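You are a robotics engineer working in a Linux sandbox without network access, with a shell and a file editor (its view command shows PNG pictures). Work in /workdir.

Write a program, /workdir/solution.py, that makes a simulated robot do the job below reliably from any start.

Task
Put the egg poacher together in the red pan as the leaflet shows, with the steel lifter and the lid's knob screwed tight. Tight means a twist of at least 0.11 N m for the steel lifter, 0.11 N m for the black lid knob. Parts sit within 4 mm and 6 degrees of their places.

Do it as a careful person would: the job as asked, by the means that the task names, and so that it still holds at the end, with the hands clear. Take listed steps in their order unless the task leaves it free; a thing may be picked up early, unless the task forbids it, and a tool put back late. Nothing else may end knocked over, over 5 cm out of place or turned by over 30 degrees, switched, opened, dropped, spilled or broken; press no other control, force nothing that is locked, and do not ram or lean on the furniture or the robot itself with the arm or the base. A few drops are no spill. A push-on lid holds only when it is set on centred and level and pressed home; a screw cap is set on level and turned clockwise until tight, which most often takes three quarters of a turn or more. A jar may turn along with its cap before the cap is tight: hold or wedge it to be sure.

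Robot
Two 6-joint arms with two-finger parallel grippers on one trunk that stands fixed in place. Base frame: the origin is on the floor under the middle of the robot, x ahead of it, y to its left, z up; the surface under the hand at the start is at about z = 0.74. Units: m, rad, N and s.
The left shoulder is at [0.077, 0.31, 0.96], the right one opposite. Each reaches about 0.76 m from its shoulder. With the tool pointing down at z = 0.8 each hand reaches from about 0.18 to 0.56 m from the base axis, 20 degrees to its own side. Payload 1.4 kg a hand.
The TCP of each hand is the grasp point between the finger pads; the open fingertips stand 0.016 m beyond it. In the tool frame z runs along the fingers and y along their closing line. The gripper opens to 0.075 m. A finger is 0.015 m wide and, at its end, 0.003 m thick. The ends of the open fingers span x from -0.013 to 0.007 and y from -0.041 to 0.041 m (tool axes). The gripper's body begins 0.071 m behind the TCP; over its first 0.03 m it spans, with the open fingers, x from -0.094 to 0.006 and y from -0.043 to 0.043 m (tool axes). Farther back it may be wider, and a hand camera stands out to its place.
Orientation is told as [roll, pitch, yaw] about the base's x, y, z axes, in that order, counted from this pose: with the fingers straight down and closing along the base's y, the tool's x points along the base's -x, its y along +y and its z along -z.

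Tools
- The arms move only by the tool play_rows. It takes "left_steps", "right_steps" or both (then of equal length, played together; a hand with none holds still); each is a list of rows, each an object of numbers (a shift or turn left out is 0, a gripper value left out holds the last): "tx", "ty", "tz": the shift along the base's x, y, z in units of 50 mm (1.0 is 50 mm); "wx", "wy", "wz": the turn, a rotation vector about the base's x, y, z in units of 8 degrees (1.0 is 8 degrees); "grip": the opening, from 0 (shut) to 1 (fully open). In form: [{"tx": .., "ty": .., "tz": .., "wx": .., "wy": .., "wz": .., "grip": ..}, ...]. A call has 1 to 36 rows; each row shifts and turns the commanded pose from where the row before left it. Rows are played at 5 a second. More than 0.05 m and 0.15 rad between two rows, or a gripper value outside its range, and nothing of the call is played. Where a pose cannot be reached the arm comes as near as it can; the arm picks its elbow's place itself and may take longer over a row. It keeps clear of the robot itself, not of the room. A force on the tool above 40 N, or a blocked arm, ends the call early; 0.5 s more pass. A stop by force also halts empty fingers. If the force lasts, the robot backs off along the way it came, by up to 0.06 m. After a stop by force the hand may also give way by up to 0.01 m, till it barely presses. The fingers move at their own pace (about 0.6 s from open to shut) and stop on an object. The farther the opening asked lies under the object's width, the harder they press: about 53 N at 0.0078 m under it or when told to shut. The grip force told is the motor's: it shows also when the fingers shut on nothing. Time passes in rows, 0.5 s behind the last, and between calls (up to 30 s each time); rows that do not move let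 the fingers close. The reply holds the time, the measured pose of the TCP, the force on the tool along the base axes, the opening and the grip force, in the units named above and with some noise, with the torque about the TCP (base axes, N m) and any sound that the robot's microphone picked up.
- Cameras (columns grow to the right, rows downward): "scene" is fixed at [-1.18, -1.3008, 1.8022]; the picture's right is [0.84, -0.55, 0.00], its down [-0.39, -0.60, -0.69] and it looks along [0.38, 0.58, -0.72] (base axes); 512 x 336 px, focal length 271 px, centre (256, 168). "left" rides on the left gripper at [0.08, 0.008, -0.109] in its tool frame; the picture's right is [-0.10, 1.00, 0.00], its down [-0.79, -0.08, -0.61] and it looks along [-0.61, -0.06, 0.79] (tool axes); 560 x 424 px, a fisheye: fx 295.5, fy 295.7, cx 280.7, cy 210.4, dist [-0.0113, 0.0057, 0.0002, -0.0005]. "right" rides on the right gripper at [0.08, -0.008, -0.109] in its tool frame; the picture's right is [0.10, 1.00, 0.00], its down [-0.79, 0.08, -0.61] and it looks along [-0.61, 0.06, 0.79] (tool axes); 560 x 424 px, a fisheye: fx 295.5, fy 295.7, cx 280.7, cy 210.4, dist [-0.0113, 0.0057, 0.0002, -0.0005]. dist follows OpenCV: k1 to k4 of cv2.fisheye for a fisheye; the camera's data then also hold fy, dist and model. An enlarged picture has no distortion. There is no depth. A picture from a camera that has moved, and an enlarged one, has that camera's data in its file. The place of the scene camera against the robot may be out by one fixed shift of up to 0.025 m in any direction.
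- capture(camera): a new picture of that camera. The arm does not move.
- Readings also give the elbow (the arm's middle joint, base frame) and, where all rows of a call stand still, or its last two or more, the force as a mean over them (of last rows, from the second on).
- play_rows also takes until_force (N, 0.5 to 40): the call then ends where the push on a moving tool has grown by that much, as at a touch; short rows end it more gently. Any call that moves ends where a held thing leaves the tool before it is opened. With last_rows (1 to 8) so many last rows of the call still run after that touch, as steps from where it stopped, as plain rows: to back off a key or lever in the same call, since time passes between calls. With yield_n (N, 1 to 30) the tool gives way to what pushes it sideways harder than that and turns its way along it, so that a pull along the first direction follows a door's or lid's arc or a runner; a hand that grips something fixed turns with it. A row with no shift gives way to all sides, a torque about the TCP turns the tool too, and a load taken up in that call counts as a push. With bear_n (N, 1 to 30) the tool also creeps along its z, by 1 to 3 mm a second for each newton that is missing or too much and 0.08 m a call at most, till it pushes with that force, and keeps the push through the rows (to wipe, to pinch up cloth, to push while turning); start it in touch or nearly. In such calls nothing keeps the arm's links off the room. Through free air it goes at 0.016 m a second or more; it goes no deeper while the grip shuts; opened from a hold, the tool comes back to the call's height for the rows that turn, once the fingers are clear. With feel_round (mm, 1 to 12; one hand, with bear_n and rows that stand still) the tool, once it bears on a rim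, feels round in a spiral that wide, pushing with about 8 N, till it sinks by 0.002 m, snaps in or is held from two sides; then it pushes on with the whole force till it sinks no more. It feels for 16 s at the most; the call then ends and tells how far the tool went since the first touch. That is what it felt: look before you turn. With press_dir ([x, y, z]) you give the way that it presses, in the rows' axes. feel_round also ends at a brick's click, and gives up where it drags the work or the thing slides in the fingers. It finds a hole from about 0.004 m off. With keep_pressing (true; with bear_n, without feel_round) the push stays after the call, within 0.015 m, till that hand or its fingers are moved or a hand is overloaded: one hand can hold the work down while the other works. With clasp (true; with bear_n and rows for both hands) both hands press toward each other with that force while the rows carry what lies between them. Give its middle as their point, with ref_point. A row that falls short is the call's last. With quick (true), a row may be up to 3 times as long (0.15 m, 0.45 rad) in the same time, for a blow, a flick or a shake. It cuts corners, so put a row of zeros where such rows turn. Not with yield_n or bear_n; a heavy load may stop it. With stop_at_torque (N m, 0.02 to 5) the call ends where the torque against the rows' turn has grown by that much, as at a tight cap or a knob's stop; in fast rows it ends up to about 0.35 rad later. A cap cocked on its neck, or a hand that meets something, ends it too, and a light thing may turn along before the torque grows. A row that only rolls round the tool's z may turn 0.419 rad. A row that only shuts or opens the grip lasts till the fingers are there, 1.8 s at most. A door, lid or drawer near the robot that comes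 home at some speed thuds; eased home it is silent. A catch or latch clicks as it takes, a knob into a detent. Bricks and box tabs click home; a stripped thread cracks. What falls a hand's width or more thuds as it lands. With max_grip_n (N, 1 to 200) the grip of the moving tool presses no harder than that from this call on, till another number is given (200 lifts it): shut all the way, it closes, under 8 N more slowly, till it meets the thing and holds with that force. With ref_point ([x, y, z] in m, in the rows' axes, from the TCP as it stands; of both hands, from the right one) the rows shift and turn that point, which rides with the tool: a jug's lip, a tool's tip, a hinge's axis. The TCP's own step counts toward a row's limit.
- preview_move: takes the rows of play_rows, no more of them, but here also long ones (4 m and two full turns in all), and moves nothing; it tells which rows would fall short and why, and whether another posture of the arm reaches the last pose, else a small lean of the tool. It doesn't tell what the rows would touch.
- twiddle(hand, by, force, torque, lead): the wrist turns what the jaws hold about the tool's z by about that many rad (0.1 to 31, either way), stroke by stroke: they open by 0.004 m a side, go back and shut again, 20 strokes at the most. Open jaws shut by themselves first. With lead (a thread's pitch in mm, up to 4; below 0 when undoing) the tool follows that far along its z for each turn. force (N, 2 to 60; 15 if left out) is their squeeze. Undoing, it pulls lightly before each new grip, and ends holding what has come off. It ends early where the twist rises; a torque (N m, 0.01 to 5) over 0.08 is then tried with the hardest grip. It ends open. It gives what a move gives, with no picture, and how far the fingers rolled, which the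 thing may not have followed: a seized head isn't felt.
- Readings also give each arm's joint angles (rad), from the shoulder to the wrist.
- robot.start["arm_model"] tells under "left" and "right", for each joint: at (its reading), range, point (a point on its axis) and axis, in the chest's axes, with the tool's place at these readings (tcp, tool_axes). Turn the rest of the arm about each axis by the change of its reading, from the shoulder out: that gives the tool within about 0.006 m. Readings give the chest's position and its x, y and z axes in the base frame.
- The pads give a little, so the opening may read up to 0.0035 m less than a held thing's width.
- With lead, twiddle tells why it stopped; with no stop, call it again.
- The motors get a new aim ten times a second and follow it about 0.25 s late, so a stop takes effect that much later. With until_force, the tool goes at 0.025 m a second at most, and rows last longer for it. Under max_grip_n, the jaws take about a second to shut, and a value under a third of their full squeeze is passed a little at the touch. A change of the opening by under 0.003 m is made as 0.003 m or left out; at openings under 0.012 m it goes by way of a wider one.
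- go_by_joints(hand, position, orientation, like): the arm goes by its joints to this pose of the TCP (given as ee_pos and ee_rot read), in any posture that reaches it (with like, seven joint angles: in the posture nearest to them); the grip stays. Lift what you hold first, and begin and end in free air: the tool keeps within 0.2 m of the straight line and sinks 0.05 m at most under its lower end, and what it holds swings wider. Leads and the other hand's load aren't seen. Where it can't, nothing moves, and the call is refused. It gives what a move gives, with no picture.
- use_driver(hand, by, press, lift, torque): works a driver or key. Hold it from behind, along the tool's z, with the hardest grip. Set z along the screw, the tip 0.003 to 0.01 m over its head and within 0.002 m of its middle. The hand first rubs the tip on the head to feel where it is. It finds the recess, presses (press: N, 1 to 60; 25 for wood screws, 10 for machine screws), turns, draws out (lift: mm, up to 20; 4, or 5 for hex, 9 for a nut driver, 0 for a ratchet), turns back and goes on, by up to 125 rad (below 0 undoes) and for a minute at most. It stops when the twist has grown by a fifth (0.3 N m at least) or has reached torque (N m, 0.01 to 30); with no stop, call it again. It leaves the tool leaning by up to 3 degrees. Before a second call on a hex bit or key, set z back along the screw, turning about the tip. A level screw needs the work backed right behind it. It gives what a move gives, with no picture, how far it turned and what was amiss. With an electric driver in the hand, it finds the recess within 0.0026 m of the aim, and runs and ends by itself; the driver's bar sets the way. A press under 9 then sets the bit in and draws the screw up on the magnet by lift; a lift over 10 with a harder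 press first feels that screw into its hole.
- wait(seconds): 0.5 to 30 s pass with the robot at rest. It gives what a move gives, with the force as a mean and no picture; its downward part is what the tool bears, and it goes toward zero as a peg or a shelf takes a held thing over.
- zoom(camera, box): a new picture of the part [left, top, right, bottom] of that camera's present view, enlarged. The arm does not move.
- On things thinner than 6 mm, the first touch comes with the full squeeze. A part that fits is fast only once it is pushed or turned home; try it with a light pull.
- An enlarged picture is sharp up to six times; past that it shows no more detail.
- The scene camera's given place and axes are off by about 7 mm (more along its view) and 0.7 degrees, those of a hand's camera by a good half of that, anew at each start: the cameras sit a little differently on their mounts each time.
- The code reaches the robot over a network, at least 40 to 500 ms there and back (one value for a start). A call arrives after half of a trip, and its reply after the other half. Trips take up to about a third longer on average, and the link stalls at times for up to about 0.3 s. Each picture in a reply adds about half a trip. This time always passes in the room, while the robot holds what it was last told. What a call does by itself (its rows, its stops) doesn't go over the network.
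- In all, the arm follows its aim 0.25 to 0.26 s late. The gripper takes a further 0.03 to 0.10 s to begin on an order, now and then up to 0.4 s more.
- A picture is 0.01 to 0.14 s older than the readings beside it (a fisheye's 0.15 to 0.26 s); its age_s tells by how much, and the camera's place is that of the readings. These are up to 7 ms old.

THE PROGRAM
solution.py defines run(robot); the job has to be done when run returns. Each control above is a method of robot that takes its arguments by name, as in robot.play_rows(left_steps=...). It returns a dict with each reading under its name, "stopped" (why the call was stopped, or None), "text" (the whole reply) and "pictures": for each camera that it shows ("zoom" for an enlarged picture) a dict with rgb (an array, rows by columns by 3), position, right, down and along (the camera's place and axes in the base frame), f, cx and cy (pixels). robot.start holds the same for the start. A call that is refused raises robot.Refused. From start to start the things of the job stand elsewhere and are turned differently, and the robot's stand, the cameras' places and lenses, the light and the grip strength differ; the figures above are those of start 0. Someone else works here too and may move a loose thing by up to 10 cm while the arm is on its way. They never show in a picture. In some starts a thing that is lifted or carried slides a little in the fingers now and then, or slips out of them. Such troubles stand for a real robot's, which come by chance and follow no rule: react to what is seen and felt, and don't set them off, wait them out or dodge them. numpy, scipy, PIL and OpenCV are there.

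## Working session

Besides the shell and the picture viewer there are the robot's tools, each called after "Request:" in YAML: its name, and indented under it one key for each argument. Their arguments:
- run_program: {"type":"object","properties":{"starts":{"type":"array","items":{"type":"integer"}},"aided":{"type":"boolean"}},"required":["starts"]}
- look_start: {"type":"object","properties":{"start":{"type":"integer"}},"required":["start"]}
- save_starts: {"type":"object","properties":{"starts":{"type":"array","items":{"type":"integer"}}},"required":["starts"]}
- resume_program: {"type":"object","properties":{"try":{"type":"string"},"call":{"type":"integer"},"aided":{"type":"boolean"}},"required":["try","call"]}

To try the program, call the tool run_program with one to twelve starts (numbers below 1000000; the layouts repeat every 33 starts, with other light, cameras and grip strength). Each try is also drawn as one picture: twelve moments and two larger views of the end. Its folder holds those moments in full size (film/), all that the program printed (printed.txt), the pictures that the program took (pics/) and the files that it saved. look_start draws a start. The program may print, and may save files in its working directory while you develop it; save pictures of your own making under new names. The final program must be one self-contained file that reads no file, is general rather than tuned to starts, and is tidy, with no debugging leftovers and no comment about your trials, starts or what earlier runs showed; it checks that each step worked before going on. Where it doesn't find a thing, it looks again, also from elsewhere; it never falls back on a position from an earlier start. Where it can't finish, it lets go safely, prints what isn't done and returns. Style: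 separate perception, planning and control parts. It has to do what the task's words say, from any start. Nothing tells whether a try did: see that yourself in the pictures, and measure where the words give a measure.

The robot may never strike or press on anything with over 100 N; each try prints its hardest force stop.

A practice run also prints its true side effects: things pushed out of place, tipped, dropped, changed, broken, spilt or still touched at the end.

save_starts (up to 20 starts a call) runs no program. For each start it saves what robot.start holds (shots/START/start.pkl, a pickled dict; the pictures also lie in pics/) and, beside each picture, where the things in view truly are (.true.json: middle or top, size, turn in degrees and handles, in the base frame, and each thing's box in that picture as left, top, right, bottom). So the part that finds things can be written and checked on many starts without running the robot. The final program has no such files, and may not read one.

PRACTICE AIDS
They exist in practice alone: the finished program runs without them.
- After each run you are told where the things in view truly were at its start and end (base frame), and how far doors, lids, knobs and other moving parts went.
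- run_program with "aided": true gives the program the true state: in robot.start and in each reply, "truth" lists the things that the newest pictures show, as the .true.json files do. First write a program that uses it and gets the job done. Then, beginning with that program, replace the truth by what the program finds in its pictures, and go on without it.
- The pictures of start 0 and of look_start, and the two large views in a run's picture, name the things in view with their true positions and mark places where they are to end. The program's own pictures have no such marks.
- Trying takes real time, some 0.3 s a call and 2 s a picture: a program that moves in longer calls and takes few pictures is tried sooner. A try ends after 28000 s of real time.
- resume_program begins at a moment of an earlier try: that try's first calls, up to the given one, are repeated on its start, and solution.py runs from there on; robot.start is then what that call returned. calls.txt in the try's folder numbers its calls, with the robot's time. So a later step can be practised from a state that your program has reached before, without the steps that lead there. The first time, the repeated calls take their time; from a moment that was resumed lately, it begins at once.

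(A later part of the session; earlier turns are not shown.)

```bash
cd /workdir && cat src/a_geometry.py src/b_parts.py src/b_shapes.py src/c_view.py
```

```text
"""Assembles the egg poacher: plate, lifter, four cups, lid and knob, in the leaflet's order.

The file has four parts: geometry (arms and parts), perception, planning and control,
followed by the job that ties them together. Lengths are in metres and angles in radians,
unless a name or a comment says otherwise. A pose is a 4 x 4 matrix in the base frame; most
functions also take arrays of poses.
"""
import collections
import contextlib
import functools
import itertools
from dataclasses import dataclass, field

import cv2
import numpy as np
from scipy import fft, ndimage, sparse
from scipy.spatial.transform import Rotation


class Mishap(Exception):
    """A step went otherwise than planned."""


# ======================================================================================
# Geometry
# ======================================================================================

MM = 1e-3
DEG = np.pi / 180
X, Y, Z = np.eye(3)
SIDES = ("left", "right")
TABLE_Z = 0.74


def shift(vectors):
    vectors = np.asarray(vectors, float)
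    poses = np.tile(np.eye(4), vectors.shape[:-1] + (1, 1))
    poses[..., :3, 3] = vectors
    return poses


def rotate(vectors):
    """The turns given by rotation vectors."""
    poses = shift(np.zeros(np.shape(vectors)))
    matrices = Rotation.from_rotvec(np.reshape(vectors, (-1, 3))).as_matrix()
    poses[..., :3, :3] = matrices.reshape(poses.shape[:-2] + (3, 3))
    return poses


def spin(axis, angles):
    return rotate(np.multiply.outer(angles, axis))


def raised(pose, heights):
    return shift(np.multiply.outer(heights, Z)) @ pose


def levelled(pose):
    return shift(place_of(pose)) @ spin(Z, yaw_of(pose))


def place_of(pose):
    return pose[..., :3, 3]


def axis_of(pose):
    return pose[..., :3, 2]


def inverse(pose):
    return np.linalg.inv(pose)


def transform(pose, points):
    return points @ np.swapaxes(pose[..., :3, :3], -1, -2) + pose[..., None, :3, 3]


def nudged(pose, step):
    """The pose shifted by step[:3] and turned about its own origin by step[3:]."""
    centre = place_of(pose)
    return shift(centre + step[..., :3]) @ rotate(step[..., 3:]) @ shift(-centre) @ pose


def difference(pose, reference):
    """The step that takes the reference to the pose."""
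    turn = pose[..., :3, :3] @ np.swapaxes(reference[..., :3, :3], -1, -2)
    vectors = Rotation.from_matrix(turn.reshape(-1, 3, 3)).as_rotvec().reshape(turn.shape[:-1])
    return np.concatenate([place_of(pose) - place_of(reference), vectors], -1)


def length(vectors):
    return np.linalg.norm(vectors, axis=-1)


def unit(vectors):
    return vectors / (length(vectors)[..., None] + 1e-12)


def wrap(angle, period=2 * np.pi):
    return (angle + period / 2) % period - period / 2


def heading(vector):
    return np.arctan2(vector[..., 1], vector[..., 0])


def yaw_of(pose):
    return heading(pose[..., :3, 0])


def tilt(pose):
    return np.arccos(np.clip(pose[..., 2, 2], -1, 1))


def apart(a, b):
    """The level distance between two poses."""
    return length(a[..., :2, 3] - b[..., :2, 3])


def around(count):
    return np.arange(count) * 2 * np.pi / count


def circle(angles):
    return np.stack([np.cos(angles), np.sin(angles), np.zeros_like(angles)], -1)


def lattice(*axes):
    """All combinations of the values, one to a row."""
    return np.stack(np.meshgrid(*axes, indexing="ij"), -1).reshape(-1, len(axes)).astype(float)


# ---- The arms ------------------------------------------------------------------------

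TOOL_DOWN = np.diag([-1.0, 1.0, -1.0, 1.0])
ARM_BASE = {"left": np.array([0.06, 0.3, 0.96]), "right": np.array([0.06, -0.3, 0.96])}
SHOULDER, UPPER_ARM, FOREARM, WRIST = 0.02, 0.264, np.array([-0.06, 0, 0.245]), 0.074
TCP_FROM_WRIST = np.array([0.044, 0, 0.1664])
JOINT_LOW = np.array([-2.583, -1.535, 0.45, -1.535, -1.535, -2.059])
JOINT_HIGH = np.array([2.583, 2.059, 2.88, 1.535, 1.535, 2.059])
ELBOW_STRAIGHT = np.arctan2(-FOREARM[0], FOREARM[2])
STIFFNESS = np.array([80, 80, 80, 20, 10, 10])  # of the joints, in N m a radian
FULL_OPENING = 0.075
PAD = np.array([0.3, 0, 11]) * MM  # the middle of the fingers' ends, in the tool frame


def tool_pose(pad, yaw=0.0, pitch=0.0):
    """The hand with its pads at a point, leant from straight down so that it points toward the yaw."""
    return shift(pad) @ spin(Z, yaw) @ spin(-Y, pitch) @ TOOL_DOWN @ shift(-PAD)


def forward(side, q):
    offsets = (ARM_BASE[side], SHOULDER * X, UPPER_ARM * Z, FOREARM, WRIST * Z, 0 * Z)
    pose = np.eye(4)
    for k, (offset, axis) in enumerate(zip(offsets, (Z, Y, Y, Y, X, Z))):
        pose = pose @ shift(offset) @ spin(axis, q[..., k])
    return pose @ shift(TCP_FROM_WRIST)


def joints_for(side, pose, elbow_range=(ELBOW_STRAIGHT, np.pi + ELBOW_STRAIGHT)):
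    """The elbow-up joint angles of a tool pose; the tool falls short rather than leave the elbow's range."""
    wrist = place_of(pose) - pose[..., :3, :3] @ TCP_FROM_WRIST - ARM_BASE[side]
    swing = heading(wrist)
    cos, sin = np.cos(swing)[..., None], np.sin(swing)[..., None]
    ahead = cos * pose[..., 0, :3] + sin * pose[..., 1, :3]
    across = cos * pose[..., 1, :3] - sin * pose[..., 0, :3]
    lean = -np.arcsin(np.clip(across[..., 2], -1, 1))
    pitch = np.arctan2(ahead[..., 2], pose[..., 2, 2]) % (2 * np.pi)
    roll = np.arctan2(across[..., 0], across[..., 1])
    out = length(wrist[..., :2]) - SHOULDER - WRIST * np.sin(pitch)
    rise = wrist[..., 2] - WRIST * np.cos(pitch)
    forearm = length(FOREARM)
    cosine = (out ** 2 + rise ** 2 - UPPER_ARM ** 2 - forearm ** 2) / (2 * UPPER_ARM * forearm)
    bend = np.clip(np.arccos(np.clip(cosine, -1, 1)), *np.subtract(elbow_range, ELBOW_STRAIGHT))
    shoulder = np.arctan2(out, rise) - np.arctan2(forearm * np.sin(bend), UPPER_ARM + forearm * np.cos(bend))
    elbow = bend + ELBOW_STRAIGHT
    return np.stack([swing, shoulder, elbow, pitch - shoulder - elbow, lean, roll], -1)


def give(side, q, force):
    """How far the soft joints have to be sent past q for the pads to exert a force there."""
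    poses = forward(side, q[..., None, :] + np.r_[np.zeros((1, 6)), 1e-6 * np.eye(6)])
    work = place_of(poses @ shift(PAD)) @ force
    return (work[..., 1:] - work[..., :1]) / 1e-6 / STIFFNESS


def leeway(q):
    """How far the joints stand from their nearest limit; below zero, the pose is out of reach."""
    return np.minimum(q - JOINT_LOW, JOINT_HIGH - q).min(-1)


class ArmModel:
    """Relates one arm's readings to where its hand and its camera truly are.

    The errors are six joint offsets, a step of the camera on its mount, and the rise, roll
    and pitch of the arm's base.
    """

    USUAL = np.array([0, 0.7, 0, 0, 0, 0, 0, 0, 0, 0, 0, 0, 0, 0, -0.7]) * DEG
    SPREAD = np.r_[np.array([2, 0.6, 0.7, 2, 2, 2]) * DEG, [5 * MM] * 3, [0.4 * DEG] * 3,
                   1 * MM, 0.15 * DEG, 0.3 * DEG]
    SAG = np.array([0, 0, 0, 0.018, 0, 0])  # how far the wrist droops under the hand held level

    def __init__(self, side, given_mount, errors=USUAL):
        self.side, self.given_mount, self.errors = side, given_mount, errors
        self.mount = nudged(given_mount, errors[6:12])
        base = shift(ARM_BASE[side])
        self.base = nudged(base, np.r_[0, 0, errors[12:], 0]) @ inverse(base)

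    def _bias(self, q):
        return self.errors[:6] + self.SAG * np.sin(q[..., 1:4].sum(-1, keepdims=True))

    def tool(self, q):
        """The true tool pose at the read joint angles q."""
        return self.base @ forward(self.side, q + self._bias(q))

    def joints(self, pose, *elbow_range):
        """The read joint angles that put the tool at a true pose."""
        q = joints_for(self.side, inverse(self.base) @ pose, *elbow_range)
        return q - self._bias(q - self.errors[:6])

    def nearest_joints(self, pose, least_elbow):
        """Joint angles within their ranges that bring the tool near a pose."""
        q = self.joints(pose, (least_elbow, JOINT_HIGH[2] - 0.06))
        return np.clip(q, JOINT_LOW + 0.02, JOINT_HIGH - 0.02)


# ---- The hand ------------------------------------------------------------------------

# A finger's sections along the tool's z, in mm: z, its two edges in x, and its thickness.
FINGER = np.array([(16, 7.7, -7.3, 1.8), (-9, 7.7, -24, 6), (-40, 7.7, -46, 18),
                   (-55, 7.7, -92, 25), (-71, 7.7, -94, 25)])


def hand_hulls(opening):
    """Convex bodies that cover what the hand's own camera sees of it, in the tool frame."""
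    hulls = [lattice((-94, -40, 9), (-45, 0, 45), (-64, -100)) * MM,
             lattice((-72, -40, -12), (-32, 0, 32), (-90, -170)) * MM]
    for sign, k in itertools.product((1, -1), range(len(FINGER) - 1)):
        corners = [lattice((near, far), (0, thick), (z,)) for z, near, far, thick in FINGER[k:k + 2]]
        hulls.append((np.vstack(corners) * MM + [0, opening / 2, 0]) * [1, sign, 1])
    return hulls


# ---- Shapes, all given in mm ---------------------------------------------------------

SHARP, ROUND, UNSEEN = 2, 1, 0  # how a corner of a profile shows in a picture


def spaced(a, b, spacing):
    """Evenly spaced points between a and b."""
    count = max(1, round(length(b - a) / spacing))
    return a + (np.arange(count)[:, None] + 0.5) / count * (b - a)


class Lathe:
    """A solid of revolution about z; its profile of (r, z, kind) runs counterclockwise."""

    def __init__(self, profile, spacing, pose=np.eye(4)):
        self.pose, self.spacing = pose, spacing * MM
        self.corners, self.kinds = np.array(profile)[:, :2] * MM, np.array(profile)[:, 2]
        self.normals = unit(np.diff(self.corners, axis=0))[:, ::-1] * [1, -1]
        self.levels = (self.normals * self.corners[1:]).sum(1)
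        rings = [(k, a) for k, (r, _) in enumerate(self.corners) if self.kinds[k] != UNSEEN
                 for a in around(int(max(12, 2 * np.pi * r / self.spacing)))]
        self.ring, self.ring_angle = np.array([k for k, _ in rings], int), np.array([a for _, a in rings])

    def edges(self, eye):
        """The creases and the silhouette for an eye: points and the directions of the edges there."""
        outward = circle(self.ring_angle)
        points = [outward * self.corners[self.ring, :1] + Z * self.corners[self.ring, 1:]]
        facing = np.c_[outward @ eye, np.full(len(outward), eye[2])] @ self.normals.T > self.levels
        before, after = (facing[np.arange(len(facing)), np.clip(self.ring - k, 0, len(self.levels) - 1)] for k in (1, 0))
        shown = (before != after) | (self.kinds[self.ring] == SHARP) & before
        points, tangents = [points[0][shown]], [np.cross(Z, outward[shown])]
        for k, (normal, level) in enumerate(zip(self.normals, self.levels)):
            reach = normal[0] * length(eye[:2])
            if reach > abs(level - normal[1] * eye[2]) and length(self.corners[k + 1] - self.corners[k]) > 2 * MM:
                for side in circle(heading(eye) + np.array([-1, 1]) * np.arccos((level - normal[1] * eye[2]) / reach)):
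                    a, b = self.corners[k:k + 2] @ np.array([side, Z])
                    points.append(spaced(a, b, self.spacing))
                    tangents.append(np.tile(unit(b - a), (len(points[-1]), 1)))
        return np.vstack(points), np.vstack(tangents)

    def hides(self, points, eye):
        """Whether the solid stands between each point and the eye."""
        ray, (across, up) = unit(eye - points), self.normals.T
        rest, slope = self.levels - up * points[:, 2:], up * ray[:, 2:]
        a = across ** 2 * (ray[:, :2] ** 2).sum(1, keepdims=True) - slope ** 2 + 1e-12
        b = across ** 2 * (ray[:, :2] * points[:, :2]).sum(1, keepdims=True) + rest * slope
        c = across ** 2 * (points[:, :2] ** 2).sum(1, keepdims=True) - rest ** 2
        distance = (np.multiply.outer([-1, 1], np.sqrt(np.maximum(b * b - a * c, 0))) - b) / a
        hit = points[:, None] + distance[..., None] * ray[:, None]
        hit = np.stack([length(hit[..., :2]), hit[..., 2]], -1)
        on_face = length(hit - self.corners[1:]) + length(hit - self.corners[:-1]) \
            < length(np.diff(self.corners, axis=0)) + 1e-6
        return (on_face & (distance > 1.5 * MM)).any((0, 2))

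    def surface(self, spacing):
        profile = np.vstack([np.r_[[a], spaced(a, b, spacing)] for a, b in zip(self.corners, self.corners[1:])])
        return np.vstack([r * circle(around(int(2 * np.pi * r / spacing) + 3)) + z * Z for r, z in profile])


class Block:
    """A box between two corners; its edges are left out so far from their ends."""

    def __init__(self, low, high, spacing, rounding=0.0, pose=np.eye(4)):
        self.low, self.high, self.pose = np.array(low) * MM, np.array(high) * MM, pose
        corners = lattice(*zip(self.low, self.high))
        lines = [(a, b, unit(b - a) * rounding * MM) for a, b in itertools.combinations(corners, 2)
                 if (a != b).sum() == 1 and length(b - a) > 2 * rounding * MM]
        points = [spaced(a + inset, b - inset, spacing * MM) for a, b, inset in lines]
        self.points = np.vstack(points)
        self.tangents = np.repeat([unit(b - a) for a, b, _ in lines], [len(p) for p in points], axis=0)

    def edges(self, eye):
        return self.points, self.tangents

    def hides(self, points, eye):
        ray = unit(eye - points) + 1e-9
        bounds = np.array([self.low - points, self.high - points]) / ray
        return bounds.max(0).min(1) > np.maximum(bounds.min(0).max(1), 0) + 0.5 * MM

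    def surface(self, spacing):
        axes = [np.linspace(a, b, int((b - a) / spacing) + 2) for a, b in zip(self.low, self.high)]
        return np.vstack([lattice(*[axis[[0, -1]] if i == k else axis for i, axis in enumerate(axes)])
                          for k in range(3)])


class Sheet:
    """A thin disc at a height, with round holes."""

    def __init__(self, radius, height, holes, hole_radius):
        self.radius, self.height, self.hole_radius = radius * MM, height * MM, hole_radius * MM
        self.holes, self.pose = holes, np.eye(4)

    def _covers(self, points):
        return (length(points[:, :2]) < self.radius) \
            & (length((points[:, None] - self.holes)[..., :2]).min(1) > self.hole_radius)

    def hides(self, points, eye):
        depth = self.height - points[:, 2:]
        return (depth[:, 0] > 1.5 * MM) & self._covers(points + (eye - points) * depth / (eye[2] - points[:, 2:]))

    def surface(self, spacing):
        steps = np.arange(-self.radius, self.radius, spacing)
        points = lattice(steps, steps, [self.height])
        return points[self._covers(points)]


def rod(a, b, radius, spacing):
    a, b = np.array(a) * MM, np.array(b) * MM
    pose = shift(a) @ spin(Z, heading(b - a)) @ spin(Y, np.pi / 2)
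    return Lathe([(0, 0, UNSEEN), (radius, 0, UNSEEN), (radius, length(b - a) / MM, UNSEEN)], spacing, pose)


class Shape:
    """A thing's shape as a set of solids. Its origin is the middle of its underside.

    Its marks are the solids that show how it is turned about z. It looks the same after a turn
< truncated lines 361-477 >
...e, padded.reshape(-1, 1024, 2), None, cv2.INTER_LINEAR)
    return values.reshape(len(padded), -1)[:len(flat)].reshape(np.shape(uv)[:-1] + image.shape[2:])


def blur(image, sigma):
    return cv2.GaussianBlur(image, (0, 0), sigma)


def squared_slopes(image):
    """The gradient of a picture's logarithm as a complex number (down, right), squared."""
    soft = np.log(blur(image, 0.8) + 20)
    return ((cv2.Sobel(soft, -1, 0, 1) + 1j * cv2.Sobel(soft, -1, 1, 0)) ** 2).mean(-1)


def edginess(image, _=None, faint=0.3):
    """Near one on an edge that is more than faint, with twice the angle of its normal as the phase."""
    squares = squared_slopes(image)
    return squares / (abs(squares) + faint ** 2)


def given_pose(picture):
    axes = np.array([picture["right"], picture["down"], picture["along"]]).T
    return shift(picture["position"]) @ rotate(Rotation.from_matrix(axes).as_rotvec())


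class View:
    """A hand camera's picture, with the true pose of the camera and what the hand hides."""

    def __init__(self, picture, model, opening):
        self.picture, self.side, self.opening = picture, model.side, opening
        self.rgb = picture["rgb"].astype(np.float32)
        self.f = picture["f"]
        self.focal = np.array([picture["f"], picture.get("fy", picture["f"])])
        self.centre = np.array([picture["cx"], picture["cy"]])
        self.lens = picture["dist"] if picture.get("model") == "fisheye" else None
        read_tool = given_pose(picture) @ inverse(model.given_mount)
        self.q = joints_for(self.side, read_tool)
        self.place(model)

    def place(self, model, pose=None):
        self.pose = model.tool(self.q) @ model.mount if pose is None else pose
        self.tool = self.pose @ inverse(model.mount)
        self.eye = self.pose[:3, 3]
        self.free = self._free_mask()

    def edges(self):
        scale = min(1, 450 / self.f)
        edges = edginess(cv2.resize(self.rgb, None, fx=scale, fy=scale, interpolation=cv2.INTER_AREA), faint=0.13)
        edges = blur(np.dstack([edges.real, edges.imag]), scale * self.f / 300)
        return cv2.resize(edges, self.free.shape[::-1]) * self.free[..., None]

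    def yellow(self):
        _, green, blue = np.moveaxis(blur(self.rgb, max(1.0, self.f / 600)) + 5, -1, 0)
        return dilate(green > 1.6 * blue, 2 * round(self.f / 220) + 1).astype(np.float32)

    def coloured_like(self, shape, uv):
        """One at the pixels that lie at or next to the colour of a shape; only the cups have a telling one."""
        return sample(self.yellow, uv) if shape is CUP else np.ones(uv.shape[:-1], np.float32)

    def discount(self, things):
        """Takes the outlines of known things out of the picture's edges."""
        for thing in things:
            points, tangents = thing.shape.outline(thing.pose, self.eye)
            dashes = self.project(points[:, None] + np.array([[-5 * MM], [5 * MM]]) * tangents[:, None])
            cv2.polylines(self.edges, np.int32(np.rint(dashes)), False, (0, 0), 4)

    def _bend(self, angle):
        return 1 + np.polyval(np.r_[self.lens[::-1], 0], angle ** 2)

    def project(self, points, pose=None):
        pose = self.pose if pose is None else pose
        local = (points - pose[:3, 3]) @ pose[:3, :3]
        if self.lens is None:
            scale = 1 / np.maximum(local[..., 2], 1e-4)
        else:
            radius = np.hypot(local[..., 0], local[..., 1]) + 1e-12
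            angle = np.arctan2(radius, local[..., 2])
            scale = angle * self._bend(angle) / radius
        return self.centre + self.focal * local[..., :2] * scale[..., None]

    def local_rays(self, uv):
        xy = (uv - self.centre) / self.focal
        if self.lens is None:
            return unit(np.concatenate([xy, np.ones_like(xy[..., :1])], -1))
        bent = angle = np.linalg.norm(xy, axis=-1, keepdims=True)
        for _ in range(4):
            angle = bent / self._bend(angle)
        return np.concatenate([unit(xy) * np.sin(angle), np.cos(angle)], -1)

    def on_level(self, uv, z):
        """Where the rays through these pixels meet the level z."""
        rays = self.local_rays(np.asarray(uv, float)) @ self.pose[:3, :3].T
        return self.eye + rays * (z - self.eye[2]) / np.minimum(rays[..., 2:], -1e-3)

    def edge_pixels(self, points, tangents, pose=None):
        """Where an outline's points fall in the picture, and its normals there."""
        uv = self.project(points, pose)
        along = unit(self.project(points + 1e-4 * tangents, pose) - uv)
        return uv, along[..., ::-1] * [-1, 1]

    def hide(self, mask, points):
        """Clears the picture of a convex body in a mask."""
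        hull = cv2.convexHull(np.int32(np.clip(self.project(points), -3000, 3000)))
        cv2.fillConvexPoly(mask, hull, 0)

    def _free_mask(self):
        mask = np.ones(self.rgb.shape[:2], np.uint8)
        for hull in hand_hulls(self.opening):
            self.hide(mask, transform(self.tool, hull))
        if self.lens is not None:
            rows, columns = np.indices(mask.shape)
            mask[np.hypot(columns - self.centre[0], rows - self.centre[1]) > 1.04 * self.f] = 0
        size = 2 * int(max(2, self.f / 250)) + 1
        return cv2.erode(mask, np.ones((size, size)), borderValue=0).astype(np.float32)

    def sees(self, points):
        return sample(self.free, self.project(points)) > 0.99


def level_grid(step, x_range, y_range):
    """The points of a map on the floor, with x along its rows and y along its columns."""
    x, y = np.meshgrid(np.arange(*x_range, step), np.arange(*y_range, step), indexing="ij")
    return np.stack([x, y, np.zeros_like(x)], -1)


def top_view(view, grid, hiders=()):
    """The picture laid onto a level grid, and where it is valid."""
    uv, free = view.project(grid), view.free.copy()
    for thing in hiders:
        view.hide(free, transform(thing.pose, thing.shape.sparse))
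    return sample(view.rgb, uv), (sample(free, uv) > 0.99) & (length(grid - view.eye) < 0.55)


def erode(mask, size):
    return cv2.erode(mask.astype(np.uint8), np.ones((size, size))) > 0


def dilate(mask, size):
    return ~erode(~mask, size)


def reddish(image, _=None):
    red, green, blue = np.moveaxis(blur(image, 1.2), -1, 0)
    return (red > 1.5 * green) & (green < 1.5 * blue) & (blue < 1.8 * green)


def yellowish(image, _=None):
    red, green, blue = np.moveaxis(blur(image, 1.2), -1, 0)
    return (green > 1.7 * blue) & (red > 0.9 * green) & (red < 1.55 * green)


def wooden(image, _=None):
    red, green, blue = np.moveaxis(blur(image, 1.2), -1, 0)
    return (red > 1.15 * blue + 4) & (red < 1.45 * green) & (green < 1.65 * blue)


def balance(views):
    """Takes the colour cast out of one camera's pictures of the table, by their two main tints: wood and grey."""
    grid = level_grid(8 * MM, (0.0, 0.9), (-0.8, 0.8)) + TABLE_Z * Z
    logs = np.log(np.vstack([image[valid] for image, valid in (top_view(view, grid) for view in views)]) + 1)
    tints = logs - logs[:, 1:2]
    between = tints.mean(0)
    for _ in range(6):
        warm = (tints - between) @ (1, 0, -1) > 0
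        between = (np.median(tints[warm], 0) + np.median(tints[~warm], 0)) / 2
    for view in views:
        view.rgb *= (1.08, 1, 0.89) / np.exp(between)


def strongest_edges(profile, offsets):
    """The offset and height of the peak in each row of edge strengths."""
    best = np.clip(profile.argmax(1), 1, len(offsets) - 2)
    before, peak, after = (profile[np.arange(len(best)), best + k] for k in (-1, 0, 1))
    fraction = 0.5 * (after - before) / np.maximum(2 * peak - before - after, 1e-9)
    return offsets[best] + np.clip(fraction, -1, 1) * (offsets[1] - offsets[0]), peak


def best_of(scored, count):
    return [item for _, item in sorted(scored, key=lambda entry: -entry[0])[:count]]


def jacobian(function, x, step=1e-5):
    value = function(x)
    return np.stack([(function(x + step * e) - value) / step for e in np.eye(len(x))], -1)


# ---- Calibration: the readings are some degrees off, anew at each start ---------------

def finger_edges(views, model):
    """Finds the open fingers' outline in the mean of one camera's pictures.

    Returns the outline's points in the tool frame, their pixels and the normals there.
    """
    half = 500 * views[0].opening
    lines = (((-8.7, 0, 14), (-35.05, 0, -25)), ((7.7, 5.3, -6), (7.7, 1.73, 14)),
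             ((7.7, 17.8, -40), (7.7, 6.16, -12)))
    points, tangents = [], []
    for sign, (a, b) in itertools.product((1, -1), lines):
        a, b = ((np.array(p) + [0, half, 0]) * [1, sign, 1] * MM for p in (a, b))
        points += list(np.linspace(a, b, 14)[1:-1])
        tangents += [unit(b - a) * sign] * 12
    points, tangents, view = np.array(points), np.array(tangents), views[0]
    grey = np.mean([v.rgb for v in views], axis=(0, 3))
    soft = blur(np.log(grey + 10), 1.5)
    _, normals = view.edge_pixels(points, tangents, model.mount)
    steps, best = np.arange(-16, 17), []
    for z in steps:
        uv = view.project(points - lattice(steps, steps, [z])[:, None] * MM, model.mount)
        contrast = np.clip(sample(soft, uv + 2 * normals) - sample(soft, uv - 2 * normals), -0.3, 0.3).mean(1)
        best.append((contrast.max(), uv[contrast.argmax()].copy()))
    uv = best_of(best, 1)[0]
    offsets = np.arange(-4, 4.1, 0.5)
    line = uv[:, None] + offsets[:, None] * normals[:, None]
    sharp = blur(grey, 0.8)
    rise = sample(sharp, line + normals[:, None]) - sample(sharp, line - normals[:, None])
    return points, uv + strongest_edges(rise, offsets)[0][:, None] * normals, normals


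def grain_features(view):
    """SIFT features of the table's wood grain: their places, descriptors and rays."""
    step = 1.25 * MM
    grid = level_grid(step, (0.14, 0.9), view.eye[1] + np.array([-0.45, 0.45])) + TABLE_Z * Z
    image, valid = top_view(view, grid)
    mask = erode(valid & wooden(image), 7)
    grey, weight = image.mean(-1), mask.astype(np.float32)
    grain = blur(grey, 0.7) * (blur(weight, 8) + 1e-6) / (blur(grey * weight, 8) + 1e-3) - 1
    grain = np.clip(128 + 700 * grain * weight, 0, 255).astype(np.uint8)
    sift = cv2.SIFT_create(1500, contrastThreshold=0.01)
    found = {k.pt: k for k in sift.detect(grain, erode(mask, 5).astype(np.uint8))}
    keys, descriptors = sift.compute(grain, [cv2.KeyPoint(*k.pt, k.size, 0) for k in found.values()])
    places = grid[0, 0] + np.array([(k.pt[1], k.pt[0], 0) for k in keys]).reshape(-1, 3) * step
    return places[:, :2], descriptors, view.local_rays(view.project(places))


def grain_matches(views):
    """Spots of the table seen in two pictures: the pictures' numbers and the two rays."""
    features, numbers, rays = [grain_features(v) for v in views], [], []
    for i, j in itertools.combinations(range(len(views)), 2):
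        (xy_i, sift_i, rays_i), (xy_j, sift_j, rays_j) = features[i], features[j]
        if min(len(xy_i), len(xy_j)) < 20:
            continue
        pairs = np.array([(a.queryIdx, a.trainIdx) for a, b in cv2.BFMatcher().knnMatch(sift_i, sift_j, 2)
                          if a.distance < 0.8 * b.distance], int).reshape(-1, 2)
        pairs = pairs[np.linalg.norm(xy_i[pairs[:, 0]] - xy_j[pairs[:, 1]], axis=1) < 0.12]
        if len(pairs) < 12:
            continue
        _, agree = cv2.findHomography(xy_i[pairs[:, 0]], xy_j[pairs[:, 1]], cv2.RANSAC, 1.5 * MM)
        pairs = pairs[agree[:, 0] > 0]
        if len(pairs) >= 12:
            for a, b in pairs[::1 + len(pairs) // 80]:
                numbers.append((i, j))
                rays.append((rays_i[a], rays_j[b]))
    return np.array(numbers, int).reshape(-1, 2), np.array(rays).reshape(-1, 2, 3)


def calibrate(views, models):
    """Fits each arm's joint offsets and camera mount, and each picture's pose.

    The wood grain has to agree between all pictures, and the fingers have to lie where the
    camera sees them. Returns the new arm models and the median misfit on the table.
    """
    numbers, rays = grain_matches(views)
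    own = {s: [i for i, v in enumerate(views) if v.side == s] for s in SIDES}
    fingers = {s: finger_edges([views[i] for i in own[s]], models[s]) for s in SIDES}
    play = np.repeat([0.6 * MM, 0.1 * DEG], 3)
    poses, joints = np.array([v.pose for v in views]), np.array([v.q for v in views])
    errors, count = np.array([models[s].errors for s in SIDES]), len(views)
    size = 6 * count + errors.size

    def spots(step):
        moved = nudged(poses, step)[numbers]
        world = np.einsum("nkij,nkj->nki", moved[..., :3, :3], rays)
        return moved[..., :2, 3] + world[..., :2] * (TABLE_Z - moved[..., 2:3, 3]) / world[..., 2:]

    def arm_misfit(side, error):
        model = ArmModel(side, models[side].given_mount, error)
        points, uv, normals = fingers[side]
        outline = ((views[own[side][0]].project(points, model.mount) - uv) * normals).sum(1)
        cameras = difference(poses[own[side]], model.tool(joints[own[side]]) @ model.mount)
        return np.r_[(cameras / play).ravel(), (error - model.USUAL) / model.SPREAD, outline / 0.3]

    for tolerance in np.geomspace(40 * MM, 0.8 * MM, 14).tolist() + [0.8 * MM] * 4:
        gaps = -np.diff(spots(np.zeros(6)), axis=1)[:, 0]
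        weight = 1 / (1.5 * MM) / np.sqrt(1 + (gaps ** 2).sum(1) / tolerance ** 2)
        slopes = jacobian(spots, np.zeros(6)) * np.array([1, -1])[:, None, None] * weight[:, None, None, None]
        rows = np.broadcast_to(2 * np.arange(len(gaps))[:, None, None, None] + np.arange(2)[:, None], slopes.shape)
        columns = np.broadcast_to(6 * numbers[:, :, None, None] + np.arange(6), slopes.shape)
        table = sparse.csr_matrix((slopes.ravel(), (rows.ravel(), columns.ravel())), (gaps.size, size))
        normal, pull = (table.T @ table).toarray(), table.T @ (gaps * weight[:, None]).ravel()
        for k, side in enumerate(SIDES):
            misfit = arm_misfit(side, errors[k])
            block = np.zeros((len(misfit), size))
            block[:, 6 * count + 15 * k:][:, :15] = jacobian(lambda e: arm_misfit(side, e), errors[k])
            for row, i in enumerate(own[side]):
                block[6 * row:6 * row + 6, 6 * i:6 * i + 6] = np.diag(1 / play)
            trust, edge = np.ones(len(misfit)), slice(-len(fingers[side][0]), None)
            trust[edge] /= 1 + (misfit[edge] * 0.5 * MM / tolerance) ** 2
            normal, pull = normal + block.T * trust @ block, pull + block.T * trust @ misfit
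        step = -np.linalg.solve(normal, pull)
        poses = nudged(poses, step[:6 * count].reshape(-1, 6))
        errors = errors + step[6 * count:].reshape(2, -1)
    fitted = {s: ArmModel(s, models[s].given_mount, e) for s, e in zip(SIDES, errors)}
    for view, pose in zip(views, poses):
        view.place(fitted[view.side], pose)
    return fitted, np.median(np.linalg.norm(gaps, axis=1)) if len(gaps) > 200 else np.inf
```

```bash
cd /workdir && cat src/d_fit.py src/e_world.py
```

```text
# ---- Fitting a shape's outline to the edges in pictures ------------------------------

def _softened(view, level):
    return blur(view.rgb, 1.4 ** level)


def softened(view, sigma):
    return _softened(view, round(np.log(max(sigma, 0.7)) / np.log(1.4)))


def edges_near(view, shape, points, tangents, reach):
    """Searches a picture across an outline, up to the reach to either side.

    Returns the directions of search, and for each point the offsets and the worth (0 to 1)
    of its best edges.
    """
    across = unit(np.cross(tangents, points - view.eye))
    pixel = np.median(length(points - view.eye)) / view.f
    step = max(reach / 16, 0.7 * pixel)
    count = int(max(4, reach / step)) + 2
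    offsets = np.arange(-count, count + 1) * step
    uv = view.project(points)
    normal = (view.project(points + step * across) - uv) / step
    along = unit(normal)[:, ::-1] * [-1, 1] * (2 * step / pixel)
    strips = uv[:, None] + offsets[:, None] * normal[:, None] + np.multiply.outer([-1, 0, 1], along)[:, :, None]
    colour = sample(softened(view, 0.8 * step / pixel), strips)
    mean = colour.mean(0)
    strength = length(mean[:, 2:] - mean[:, :-2]) - 0.4 * length(colour[2] - colour[0])[:, 1:-1]
    before, here, after = strength[:, :-2], strength[:, 1:-1], strength[:, 2:]
    contrast = np.maximum(here, 0) / (length(mean[:, 2:-2]) + 60)
    worth = contrast ** 2 / (contrast ** 2 + 0.025 ** 2) * (here > before) * (here >= after)
    worth *= view.coloured_like(shape, strips[1, :, 2:-2])
    places = offsets[2:-2] + 0.5 * step * (after - before) / np.maximum(2 * here - before - after, 1e-6)
    best = np.argsort(-worth, axis=1)[:, :4]
    return across, np.take_along_axis(places, best, 1), np.take_along_axis(worth, best, 1), step


def alignment(view, shape, points, tangents):
    """How well the picture's contours run along an outline at each point, however faint they are: -1 to 1."""
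    uv, normals = view.edge_pixels(points, tangents)
    step = max(0.2 * MM * view.f / np.median(length(points - view.eye)), 1.0)
    along, across = step * lattice(range(-4, 5), range(-2, 3)).T[..., None, None]
    patches = sample(softened(view, step), uv + across * normals + along * normals[:, ::-1] * [-1, 1])
    slopes = np.gradient(np.log(patches.reshape(9, 5, -1, 3) + 20), axis=(0, 1))
    lengthwise, crosswise = ((slope[1:-1, 1:-1] ** 2).mean((0, 1, 3)) for slope in slopes)
    return (crosswise - lengthwise) / (crosswise + lengthwise + 0.005 ** 2) * view.coloured_like(shape, uv)


class Evidence:
    """The edges near a shape's outline in some pictures, as a function of a small step of its pose."""

    def __init__(self, shape, pose, views, reach, others=(), marks_only=False):
        self.shape, self.centre, self.count, self.sights, found = shape, shape.centre(pose), 0, [], []
        for view in views:
            points, tangents = shape.outline(pose, view.eye, marks_only)
            seen = view.sees(points)
            for other in others:
                if other.shape.may_hide(other.pose, self.centre, shape.radius, view.eye):
                    seen &= ~other.shape.hides(other.pose, points, view.eye)
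            if seen.sum() >= 8:
                across, places, worth, step = edges_near(view, shape, points[seen], tangents[seen], reach)
                slopes = np.c_[across, np.cross(points[seen] - self.centre, across)]
                slack = np.hypot(1.3 * step, (0.15 if len(views) == 1 else 0.6) * MM)
                found.append((slopes / slack, places / slack, worth))
                self.count += len(worth)
                self.sights.append((view, points[seen], tangents[seen]))
        found = found or [(np.zeros((1, 6)), np.zeros((1, 4)), np.zeros((1, 4)))]
        self.slopes, self.places, self.worth = (np.vstack(column) for column in zip(*found))

    def matches(self, steps, stride=1):
        misses = self.places[::stride].astype(np.float32) - (steps @ self.slopes[::stride].T).astype(np.float32)[..., None]
        return self.worth[::stride].astype(np.float32) * np.exp(-0.5 * misses ** 2)

    def score(self, steps, stride=1):
        return self.matches(steps, stride).max(-1).mean(-1)

    def verdict(self, step):
        """The share of the outline that is found, by its edges and by its direction; less where little is in sight."""
        aligned = sum(alignment(view, self.shape, transform(self.motion(step), points), tangents).sum()
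                      for view, points, tangents in self.sights)
        return (self.score(step) * self.count + aligned) / 2 / (self.count + 10)

    def motion(self, step):
        return shift(self.centre + step[:3]) @ rotate(step[3:]) @ shift(-self.centre)

    def surplus(self, steps):
        """How many more of the outline's points are found than by chance."""
        return (self.score(steps) - 0.3) * self.count

    def search(self, spread):
        """The best step among random ones, drawn ever closer round the best."""
        random, centre, width = np.random.default_rng(0), np.zeros(6), spread
        for _ in range(4):
            steps = np.r_[[centre], centre + width * random.normal(size=(400, 6))]
            merit = self.score(steps, 1 + len(self.slopes) // 200) - 0.004 * ((steps / spread) ** 2).sum(1)
            centre, width = steps[merit.argmax()], 0.55 * width
        return centre

    def refine(self, step, offset, spread):
        """Weighted least squares from a step, held by a prior from which the pose is already offset."""
        rows = np.arange(len(self.slopes))
        for _ in range(6):
            matches = self.matches(step)
            best = matches.argmax(1)
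            weighted = self.slopes.T * matches[rows, best] * 40 / len(rows)
            step = np.linalg.solve(weighted @ self.slopes + np.diag(spread ** -2.0),
                                   weighted @ self.places[rows, best] - offset / spread ** 2)
        return step


def fit(shape, pose, views, spread, others=(), reaches=(12 * MM, 4 * MM, 1.5 * MM)):
    """The pose near a given one that best lays the shape's outline on the pictures' edges.

    The spread tells how far off the given pose may be. Returns the pose and its score.
    """
    total = np.zeros(6)
    for reach in reaches:
        evidence = Evidence(shape, pose, views, reach, others)
        limit = np.repeat([0.4 * reach, 0.4 * reach / shape.radius], 3)
        step = evidence.refine(evidence.search(np.minimum(spread, limit)), total, spread)
        pose, total = evidence.motion(step) @ pose, total + step
    return pose, evidence.verdict(step)


# ---- What is known of the table ------------------------------------------------------

SEEN_WELL, SURE = 0.45, 0.6  # scores of a fit: enough where a thing is expected, and enough anywhere

# How far a thing may be from its expected pose: along x, y and z, and turned about them.
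ROUGHLY, AT_REST, HELD = np.array([(5, 5, 5, 6, 6, 6), (3, 3, 1.2, 1, 1, 3), (1, 1, 1, 1.5, 1.5, 1.5)]) * np.repeat([MM, DEG], 3)


@dataclass(eq=False)
class Thing:
    shape: Shape
    pose: np.ndarray = None  # None while it isn't found
    former: np.ndarray = None  # where it was before it got lost
    candidates: list = field(default_factory=list)  # poses that need a closer look

    @property
    def centre(self):
        return self.shape.centre(self.pose)


def shadow(points, margin=0.0):
    """The cells of the map under a convex body."""
    mask = np.zeros(MAP.shape[:2], np.uint8)
    cv2.fillConvexPoly(mask, cv2.convexHull(np.int32(np.stack(map_cells(points)[::-1], -1))), 1)
    return dilate(mask > 0, 1 + 2 * int(margin / MAP_STEP))


def piled(heights, points):
    """A map of heights with some points added."""
    heights = heights.copy()
    np.maximum.at(heights, map_cells(points), points[:, 2])
    return heights


def cloud_of(thing):
    return transform(thing.pose, thing.shape.cloud)


def spun_like(shape, pose, reference):
    """Among the poses at which a thing looks the same, the one nearest to a reference."""
    turn = yaw_of(inverse(pose) @ reference)
    return pose @ spin(Z, turn - wrap(turn, shape.period) if shape.period else turn)


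class World:
    """The things of the job and the ground that they lie on."""

    def __init__(self):
        self.pan, self.leaflet, self.plate, self.lid, self.knob, self.lifter = (
            Thing(shape) for shape in (PAN, LEAFLET, PLATE, LID, KNOB, LIFTER))
        self.boards, self.cups = [Thing(BOARD) for _ in range(2)], [Thing(CUP) for _ in range(4)]
        self.things = [self.pan, self.leaflet, *self.boards, self.plate, self.lid, *self.cups, self.knob, self.lifter]
        self.assembly = {self.pan: np.eye(4)}  # what is put together so far, with its pose in the pan's frame
        self.table = self.cloth = self.rack = np.zeros(MAP.shape[:2], bool)

    def known(self, *but):
        return [t for t in self.things if t.pose is not None and t.shape is not BOARD and t not in but]

    def loose(self, *but):
        """The things that may be moved, each by itself."""
        return [t for t in self.things if t.shape not in (BOARD, LEAFLET) and t not in but
                and (t is self.pan or t not in self.assembly)]

    def on_pan(self, thing):
        """Whether a loose thing lies in the pan or on top of it."""
        return length((cloud_of(thing) - self.pan.centre)[:, :2]).min() < 75 * MM

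    def mount(self, thing, pose):
        self.assembly[thing], thing.pose = inverse(self.pan.pose) @ pose, pose

    def lose(self, thing, former):
        thing.former = former
        for member in self.assembly if thing is self.pan else [thing]:
            member.pose = None

    def move(self, thing, pose):
        """Notes a thing's pose. What is put together moves as one, but the plate may turn in the pan."""
        if thing not in self.assembly:
            thing.pose = pose
            return
        pan = levelled(pose) if thing is self.pan else shift(place_of(pose) - place_of(thing.pose)) @ self.pan.pose
        turn = spin(Z, yaw_of(pose) - yaw_of(thing.pose) if thing is self.plate else 0.0)
        for member, local in self.assembly.items():
            self.assembly[member] = local if member is self.pan else turn @ local
            member.pose = pan @ self.assembly[member]

    def ground(self):
        """The height of the table and the boards, over the map."""
        ground = np.full(MAP.shape[:2], TABLE_Z, np.float32)
        for board in self.boards:
            if board.pose is not None:
                ground[shadow(cloud_of(board))] = TABLE_Z + 10 * MM
        return ground

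    def heights(self, *but):
        """The height of everything but some things, over the map."""
        heights = self.ground() + 9 * MM * self.rack + 45 * MM * self.cloth
        return functools.reduce(piled, map(cloud_of, self.known(*but)), heights)

    def looks(self, thing, views):
        """The shape that a thing shows in some views.

        The rims of the cups that are in count as part of the plate. So they do of the pan,
        in place of its handles, unless both of those are in sight to tell how it is turned.
        """
        rims = [Lathe(CUP_RIM, 5, inverse(thing.pose) @ cup.pose) for cup in self.cups
                if cup in self.assembly and thing in (self.pan, self.plate)]
        if thing is self.pan and not any(view.sees(transform(thing.pose, HANDLES)).all() for view in views):
            return Shape(PAN.name, PAN.solids[:1] + rims)
        return Shape(PLATE.name, PLATE.solids + rims) if rims and thing is self.plate else thing.shape

    def fit(self, thing, views, spread, pose=None):
        """The thing's pose near where it is expected, and the score of that."""
        limit = np.minimum(spread, np.repeat([1, 2 * spread[0] / thing.shape.radius], 3))
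        reaches, pose = np.geomspace(2.4 * spread[0], 1.5 * MM, 3), thing.pose if pose is None else pose
        return fit(self.looks(thing, views), pose, views, limit, self.known(thing), reaches)

    def grounded(self, thing, eye):
        """The pose of a small part, whose distance is hard to see, slid along the line of sight onto the ground."""
        points, ray = cloud_of(thing), thing.centre - eye
        gap = (points[:, 2] - self.ground()[map_cells(points)]).min()
        return shift(-ray / ray[2] * gap * (thing.shape in SCREWS and abs(gap) < 8 * MM)) @ thing.pose

    def measure(self, thing, view, spread):
        """A thing's pose in one picture and its score: the expected pose refined, unless another fits clearly better."""
        shape, others = self.looks(thing, [view]), self.known(thing)
        pose, score = self.fit(thing, [view], spread, self.grounded(thing, view.eye) if spread is AT_REST else None)
        limit = 0 if spread is HELD else np.pi if thing.shape is CUP else 45 * DEG
        guesses = [best_spin(shape, thing.pose, [view], others, limit)]
        if spread is HELD and score < SURE:
            guesses = slide_guesses(thing.shape, thing.pose, view.tool)
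        other, rival = best_fit(shape, guesses, [view], others, limit)
        if rival > score + 0.03 + 8 / (len(shape.outline(pose, view.eye)[0]) + 1):
            return spun_like(thing.shape, other, thing.pose), rival
        return pose, score

    def map_all(self, views):
        """Finds the table's top by its wood, cloth by its red checks, and all things."""
        wood = erode(pooled(views, TABLE_Z, wooden) > 0.45, 7)
        labels, _ = ndimage.label(wood)
        sizes = np.bincount(labels.ravel())[labels]
        self.table = shadow(MAP[wood & (sizes * MAP_STEP ** 2 > 0.012)])
        for thing in self.things[:2]:
            self.search(thing, views)
        red = pooled(views, TABLE_Z + 0.015, reddish, self.known()) > 0.2
        for thing in self.things[2:6]:
            self.search(thing, views)
        self.cloth = dilate(red, 29) & self.table
        for thing in self.things[:6]:
            if thing.pose is not None:
                self.cloth &= ~shadow(cloud_of(thing), 0.04 * (thing in self.things[:2]))
        for thing in self.things[6:]:
            self.search(thing, views)
        if self.plate.pose is not None:
            self.rack = shadow(cloud_of(self.plate))

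    def free_for(self, shape):
        """The cells of the map at which the middle of a thing may lie."""
        free = dilate(self.table, 31) & ~self.cloth
        for other in self.things:
            if other.pose is not None and (other.shape is not BOARD or shape is BOARD):
                free &= ~shadow(cloud_of(other), 0.1 * (shape is BOARD))
        return free

    def guesses(self, thing, views):
        """Rough poses at which a thing may lie, in groups by their spot, and how much each spot stands out."""
        shape, free, grounds = thing.shape, self.free_for(thing.shape), TABLE_Z + np.array([0, 10, 20]) * MM
        traces = {PAN: (RIM, grounds[:1], [0], free),
                  LEAFLET: (0, grounds[:1], np.arange(-30, 30, 1.5) * DEG, erode(self.table, 61)),
                  BOARD: (10 * MM, grounds[:1], np.arange(-45, 45, 2) * DEG, free),
                  PLATE: (PLATE_TOP, grounds, np.arange(0, 90, 10) * DEG, free),
                  LID: (10 * MM, grounds[:2], [0], free)}
        if thing.former is not None:
            yield [thing.former], 1
        if shape in traces:
            yield trace_guesses(shape, views, *traces[shape]), 1
        else:
            feature, count, area = (yellowish, 2, None) if shape is CUP else (busyness, 9, self.table & ~self.cloth)
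            response = blur(pooled(views, TABLE_Z + shape.middle[2] + 2 * MM, feature, self.known(), area), 4) * free
            for i, j in peaks(response, count, 0.04):
                spot = MAP[i, j] + TABLE_Z * Z
                showing = views_of(shape, shape.resting(spot, np.eye(4)), views, self.known())
                yield spot_guesses(shape, spot, showing), response[i, j] / response.max()
        if thing.former is not None and thing is not self.pan:
            spot, showing = shape.centre(thing.former), views_of(shape, thing.former, views, (), count=8)
            for view in showing:
                view.discount([other for other in self.things if other.pose is not None])
            if shape is CUP and self.plate in self.assembly:
                yield self.plate.pose @ CUP_SEATS, 1
            for group in fall_guesses(shape, np.r_[spot[:2], TABLE_Z + 0.03], self.heights(self.leaflet), showing):
                yield group, 1

    def search(self, thing, views):
        """Looks for a thing where it was and all over the table; unless it is sure, the candidates are kept."""
        found = []
        for guesses, weight in self.guesses(thing, views):
            pose, score = best_fit(thing.shape, guesses, views, self.known())
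            found += [(score + 0.2 * weight, pose)] * int(score > 0.18)
            if score > SURE + 0.1:
                break
        sure = SURE + (0.3 if thing.shape is CUP and thing.former is not None else 0.15)  # a fallen cup leans anyhow
        thing.candidates = [] if any(merit > sure for merit, _ in found) else best_of(found, 9)
        for pose in best_of(found, 1):
            self.move(thing, pose if thing.former is None or thing is not self.pan else spun_like(PAN, pose, thing.former))
        return max([merit for merit, _ in found], default=0)

    def refind(self, thing, view):
        """Finds how a part lies that is about where it was thought, from an enlarged picture."""
        shape, guesses = thing.shape, [thing.pose]
        if shape.large:
            guesses += list(shift(np.outer([-0.01, 0.01], unit(thing.centre - view.eye))) @ thing.pose)
        elif self.fit(thing, [view], ROUGHLY)[1] < 0.75:
            level = cloud_of(thing)[:, 2].min() - 5 * MM
            spot = np.r_[thing.centre[:2], level if level > TABLE_Z + 10 * MM else TABLE_Z]
            guesses += spot_guesses(shape, spot, [view])
        pose, score = best_fit(shape, guesses, [view], self.known(thing))
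        if score < SURE and (shape is CUP or shape in SCREWS and self.on_pan(thing)):
            other, rival = best_fit(shape, lean_guesses(shape, thing.centre), [view], self.known(thing))
            pose, score = (other, rival) if rival > SURE else (pose, 0 if shape is CUP else score)  # a cup shows clearly
        if score >= SEEN_WELL:
            self.move(thing, spun_like(shape, pose, thing.pose))
            self.move(thing, self.measure(thing, view, AT_REST)[0])
        return score

    def update(self, views, *but):
        """Checks that the loose things are where they were, and looks for those that aren't."""
        missing, doubtful = [thing for thing in self.loose(*but) if thing.pose is None], []
        for thing in missing:
            self.search(thing, views)
        for thing in self.loose(*but, *missing):
            showing = views_of(thing.shape, thing.pose, views, self.known(thing))
            pose, score = self.fit(thing, showing, ROUGHLY)
            if score > SURE:
                self.move(thing, pose)
            elif len(showing) > 1:
                doubtful.append(thing)
        for thing in doubtful:
            self.lose(thing, thing.pose)
        for thing in self.loose(*but):
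            if thing in doubtful or doubtful and thing.pose is None:
                self.search(thing, views)

    def doubted(self, view, *but):
        """The loose things near the hand that a view ought to show, but doesn't."""
        doubted = []
        for thing in self.loose(*but):
            if thing.pose is not None and apart(thing.pose, view.tool) < 0.13 + thing.shape.radius:
                points, _ = thing.shape.outline(thing.pose, view.eye)
                hidden = [other.shape.hides(other.pose, points, view.eye) for other in self.known(thing)]
                if (view.sees(points) & ~np.any(hidden, 0)).mean() > 0.6 and self.fit(thing, [view], ROUGHLY)[1] < 0.4:
                    doubted.append(thing)
        return doubted
```

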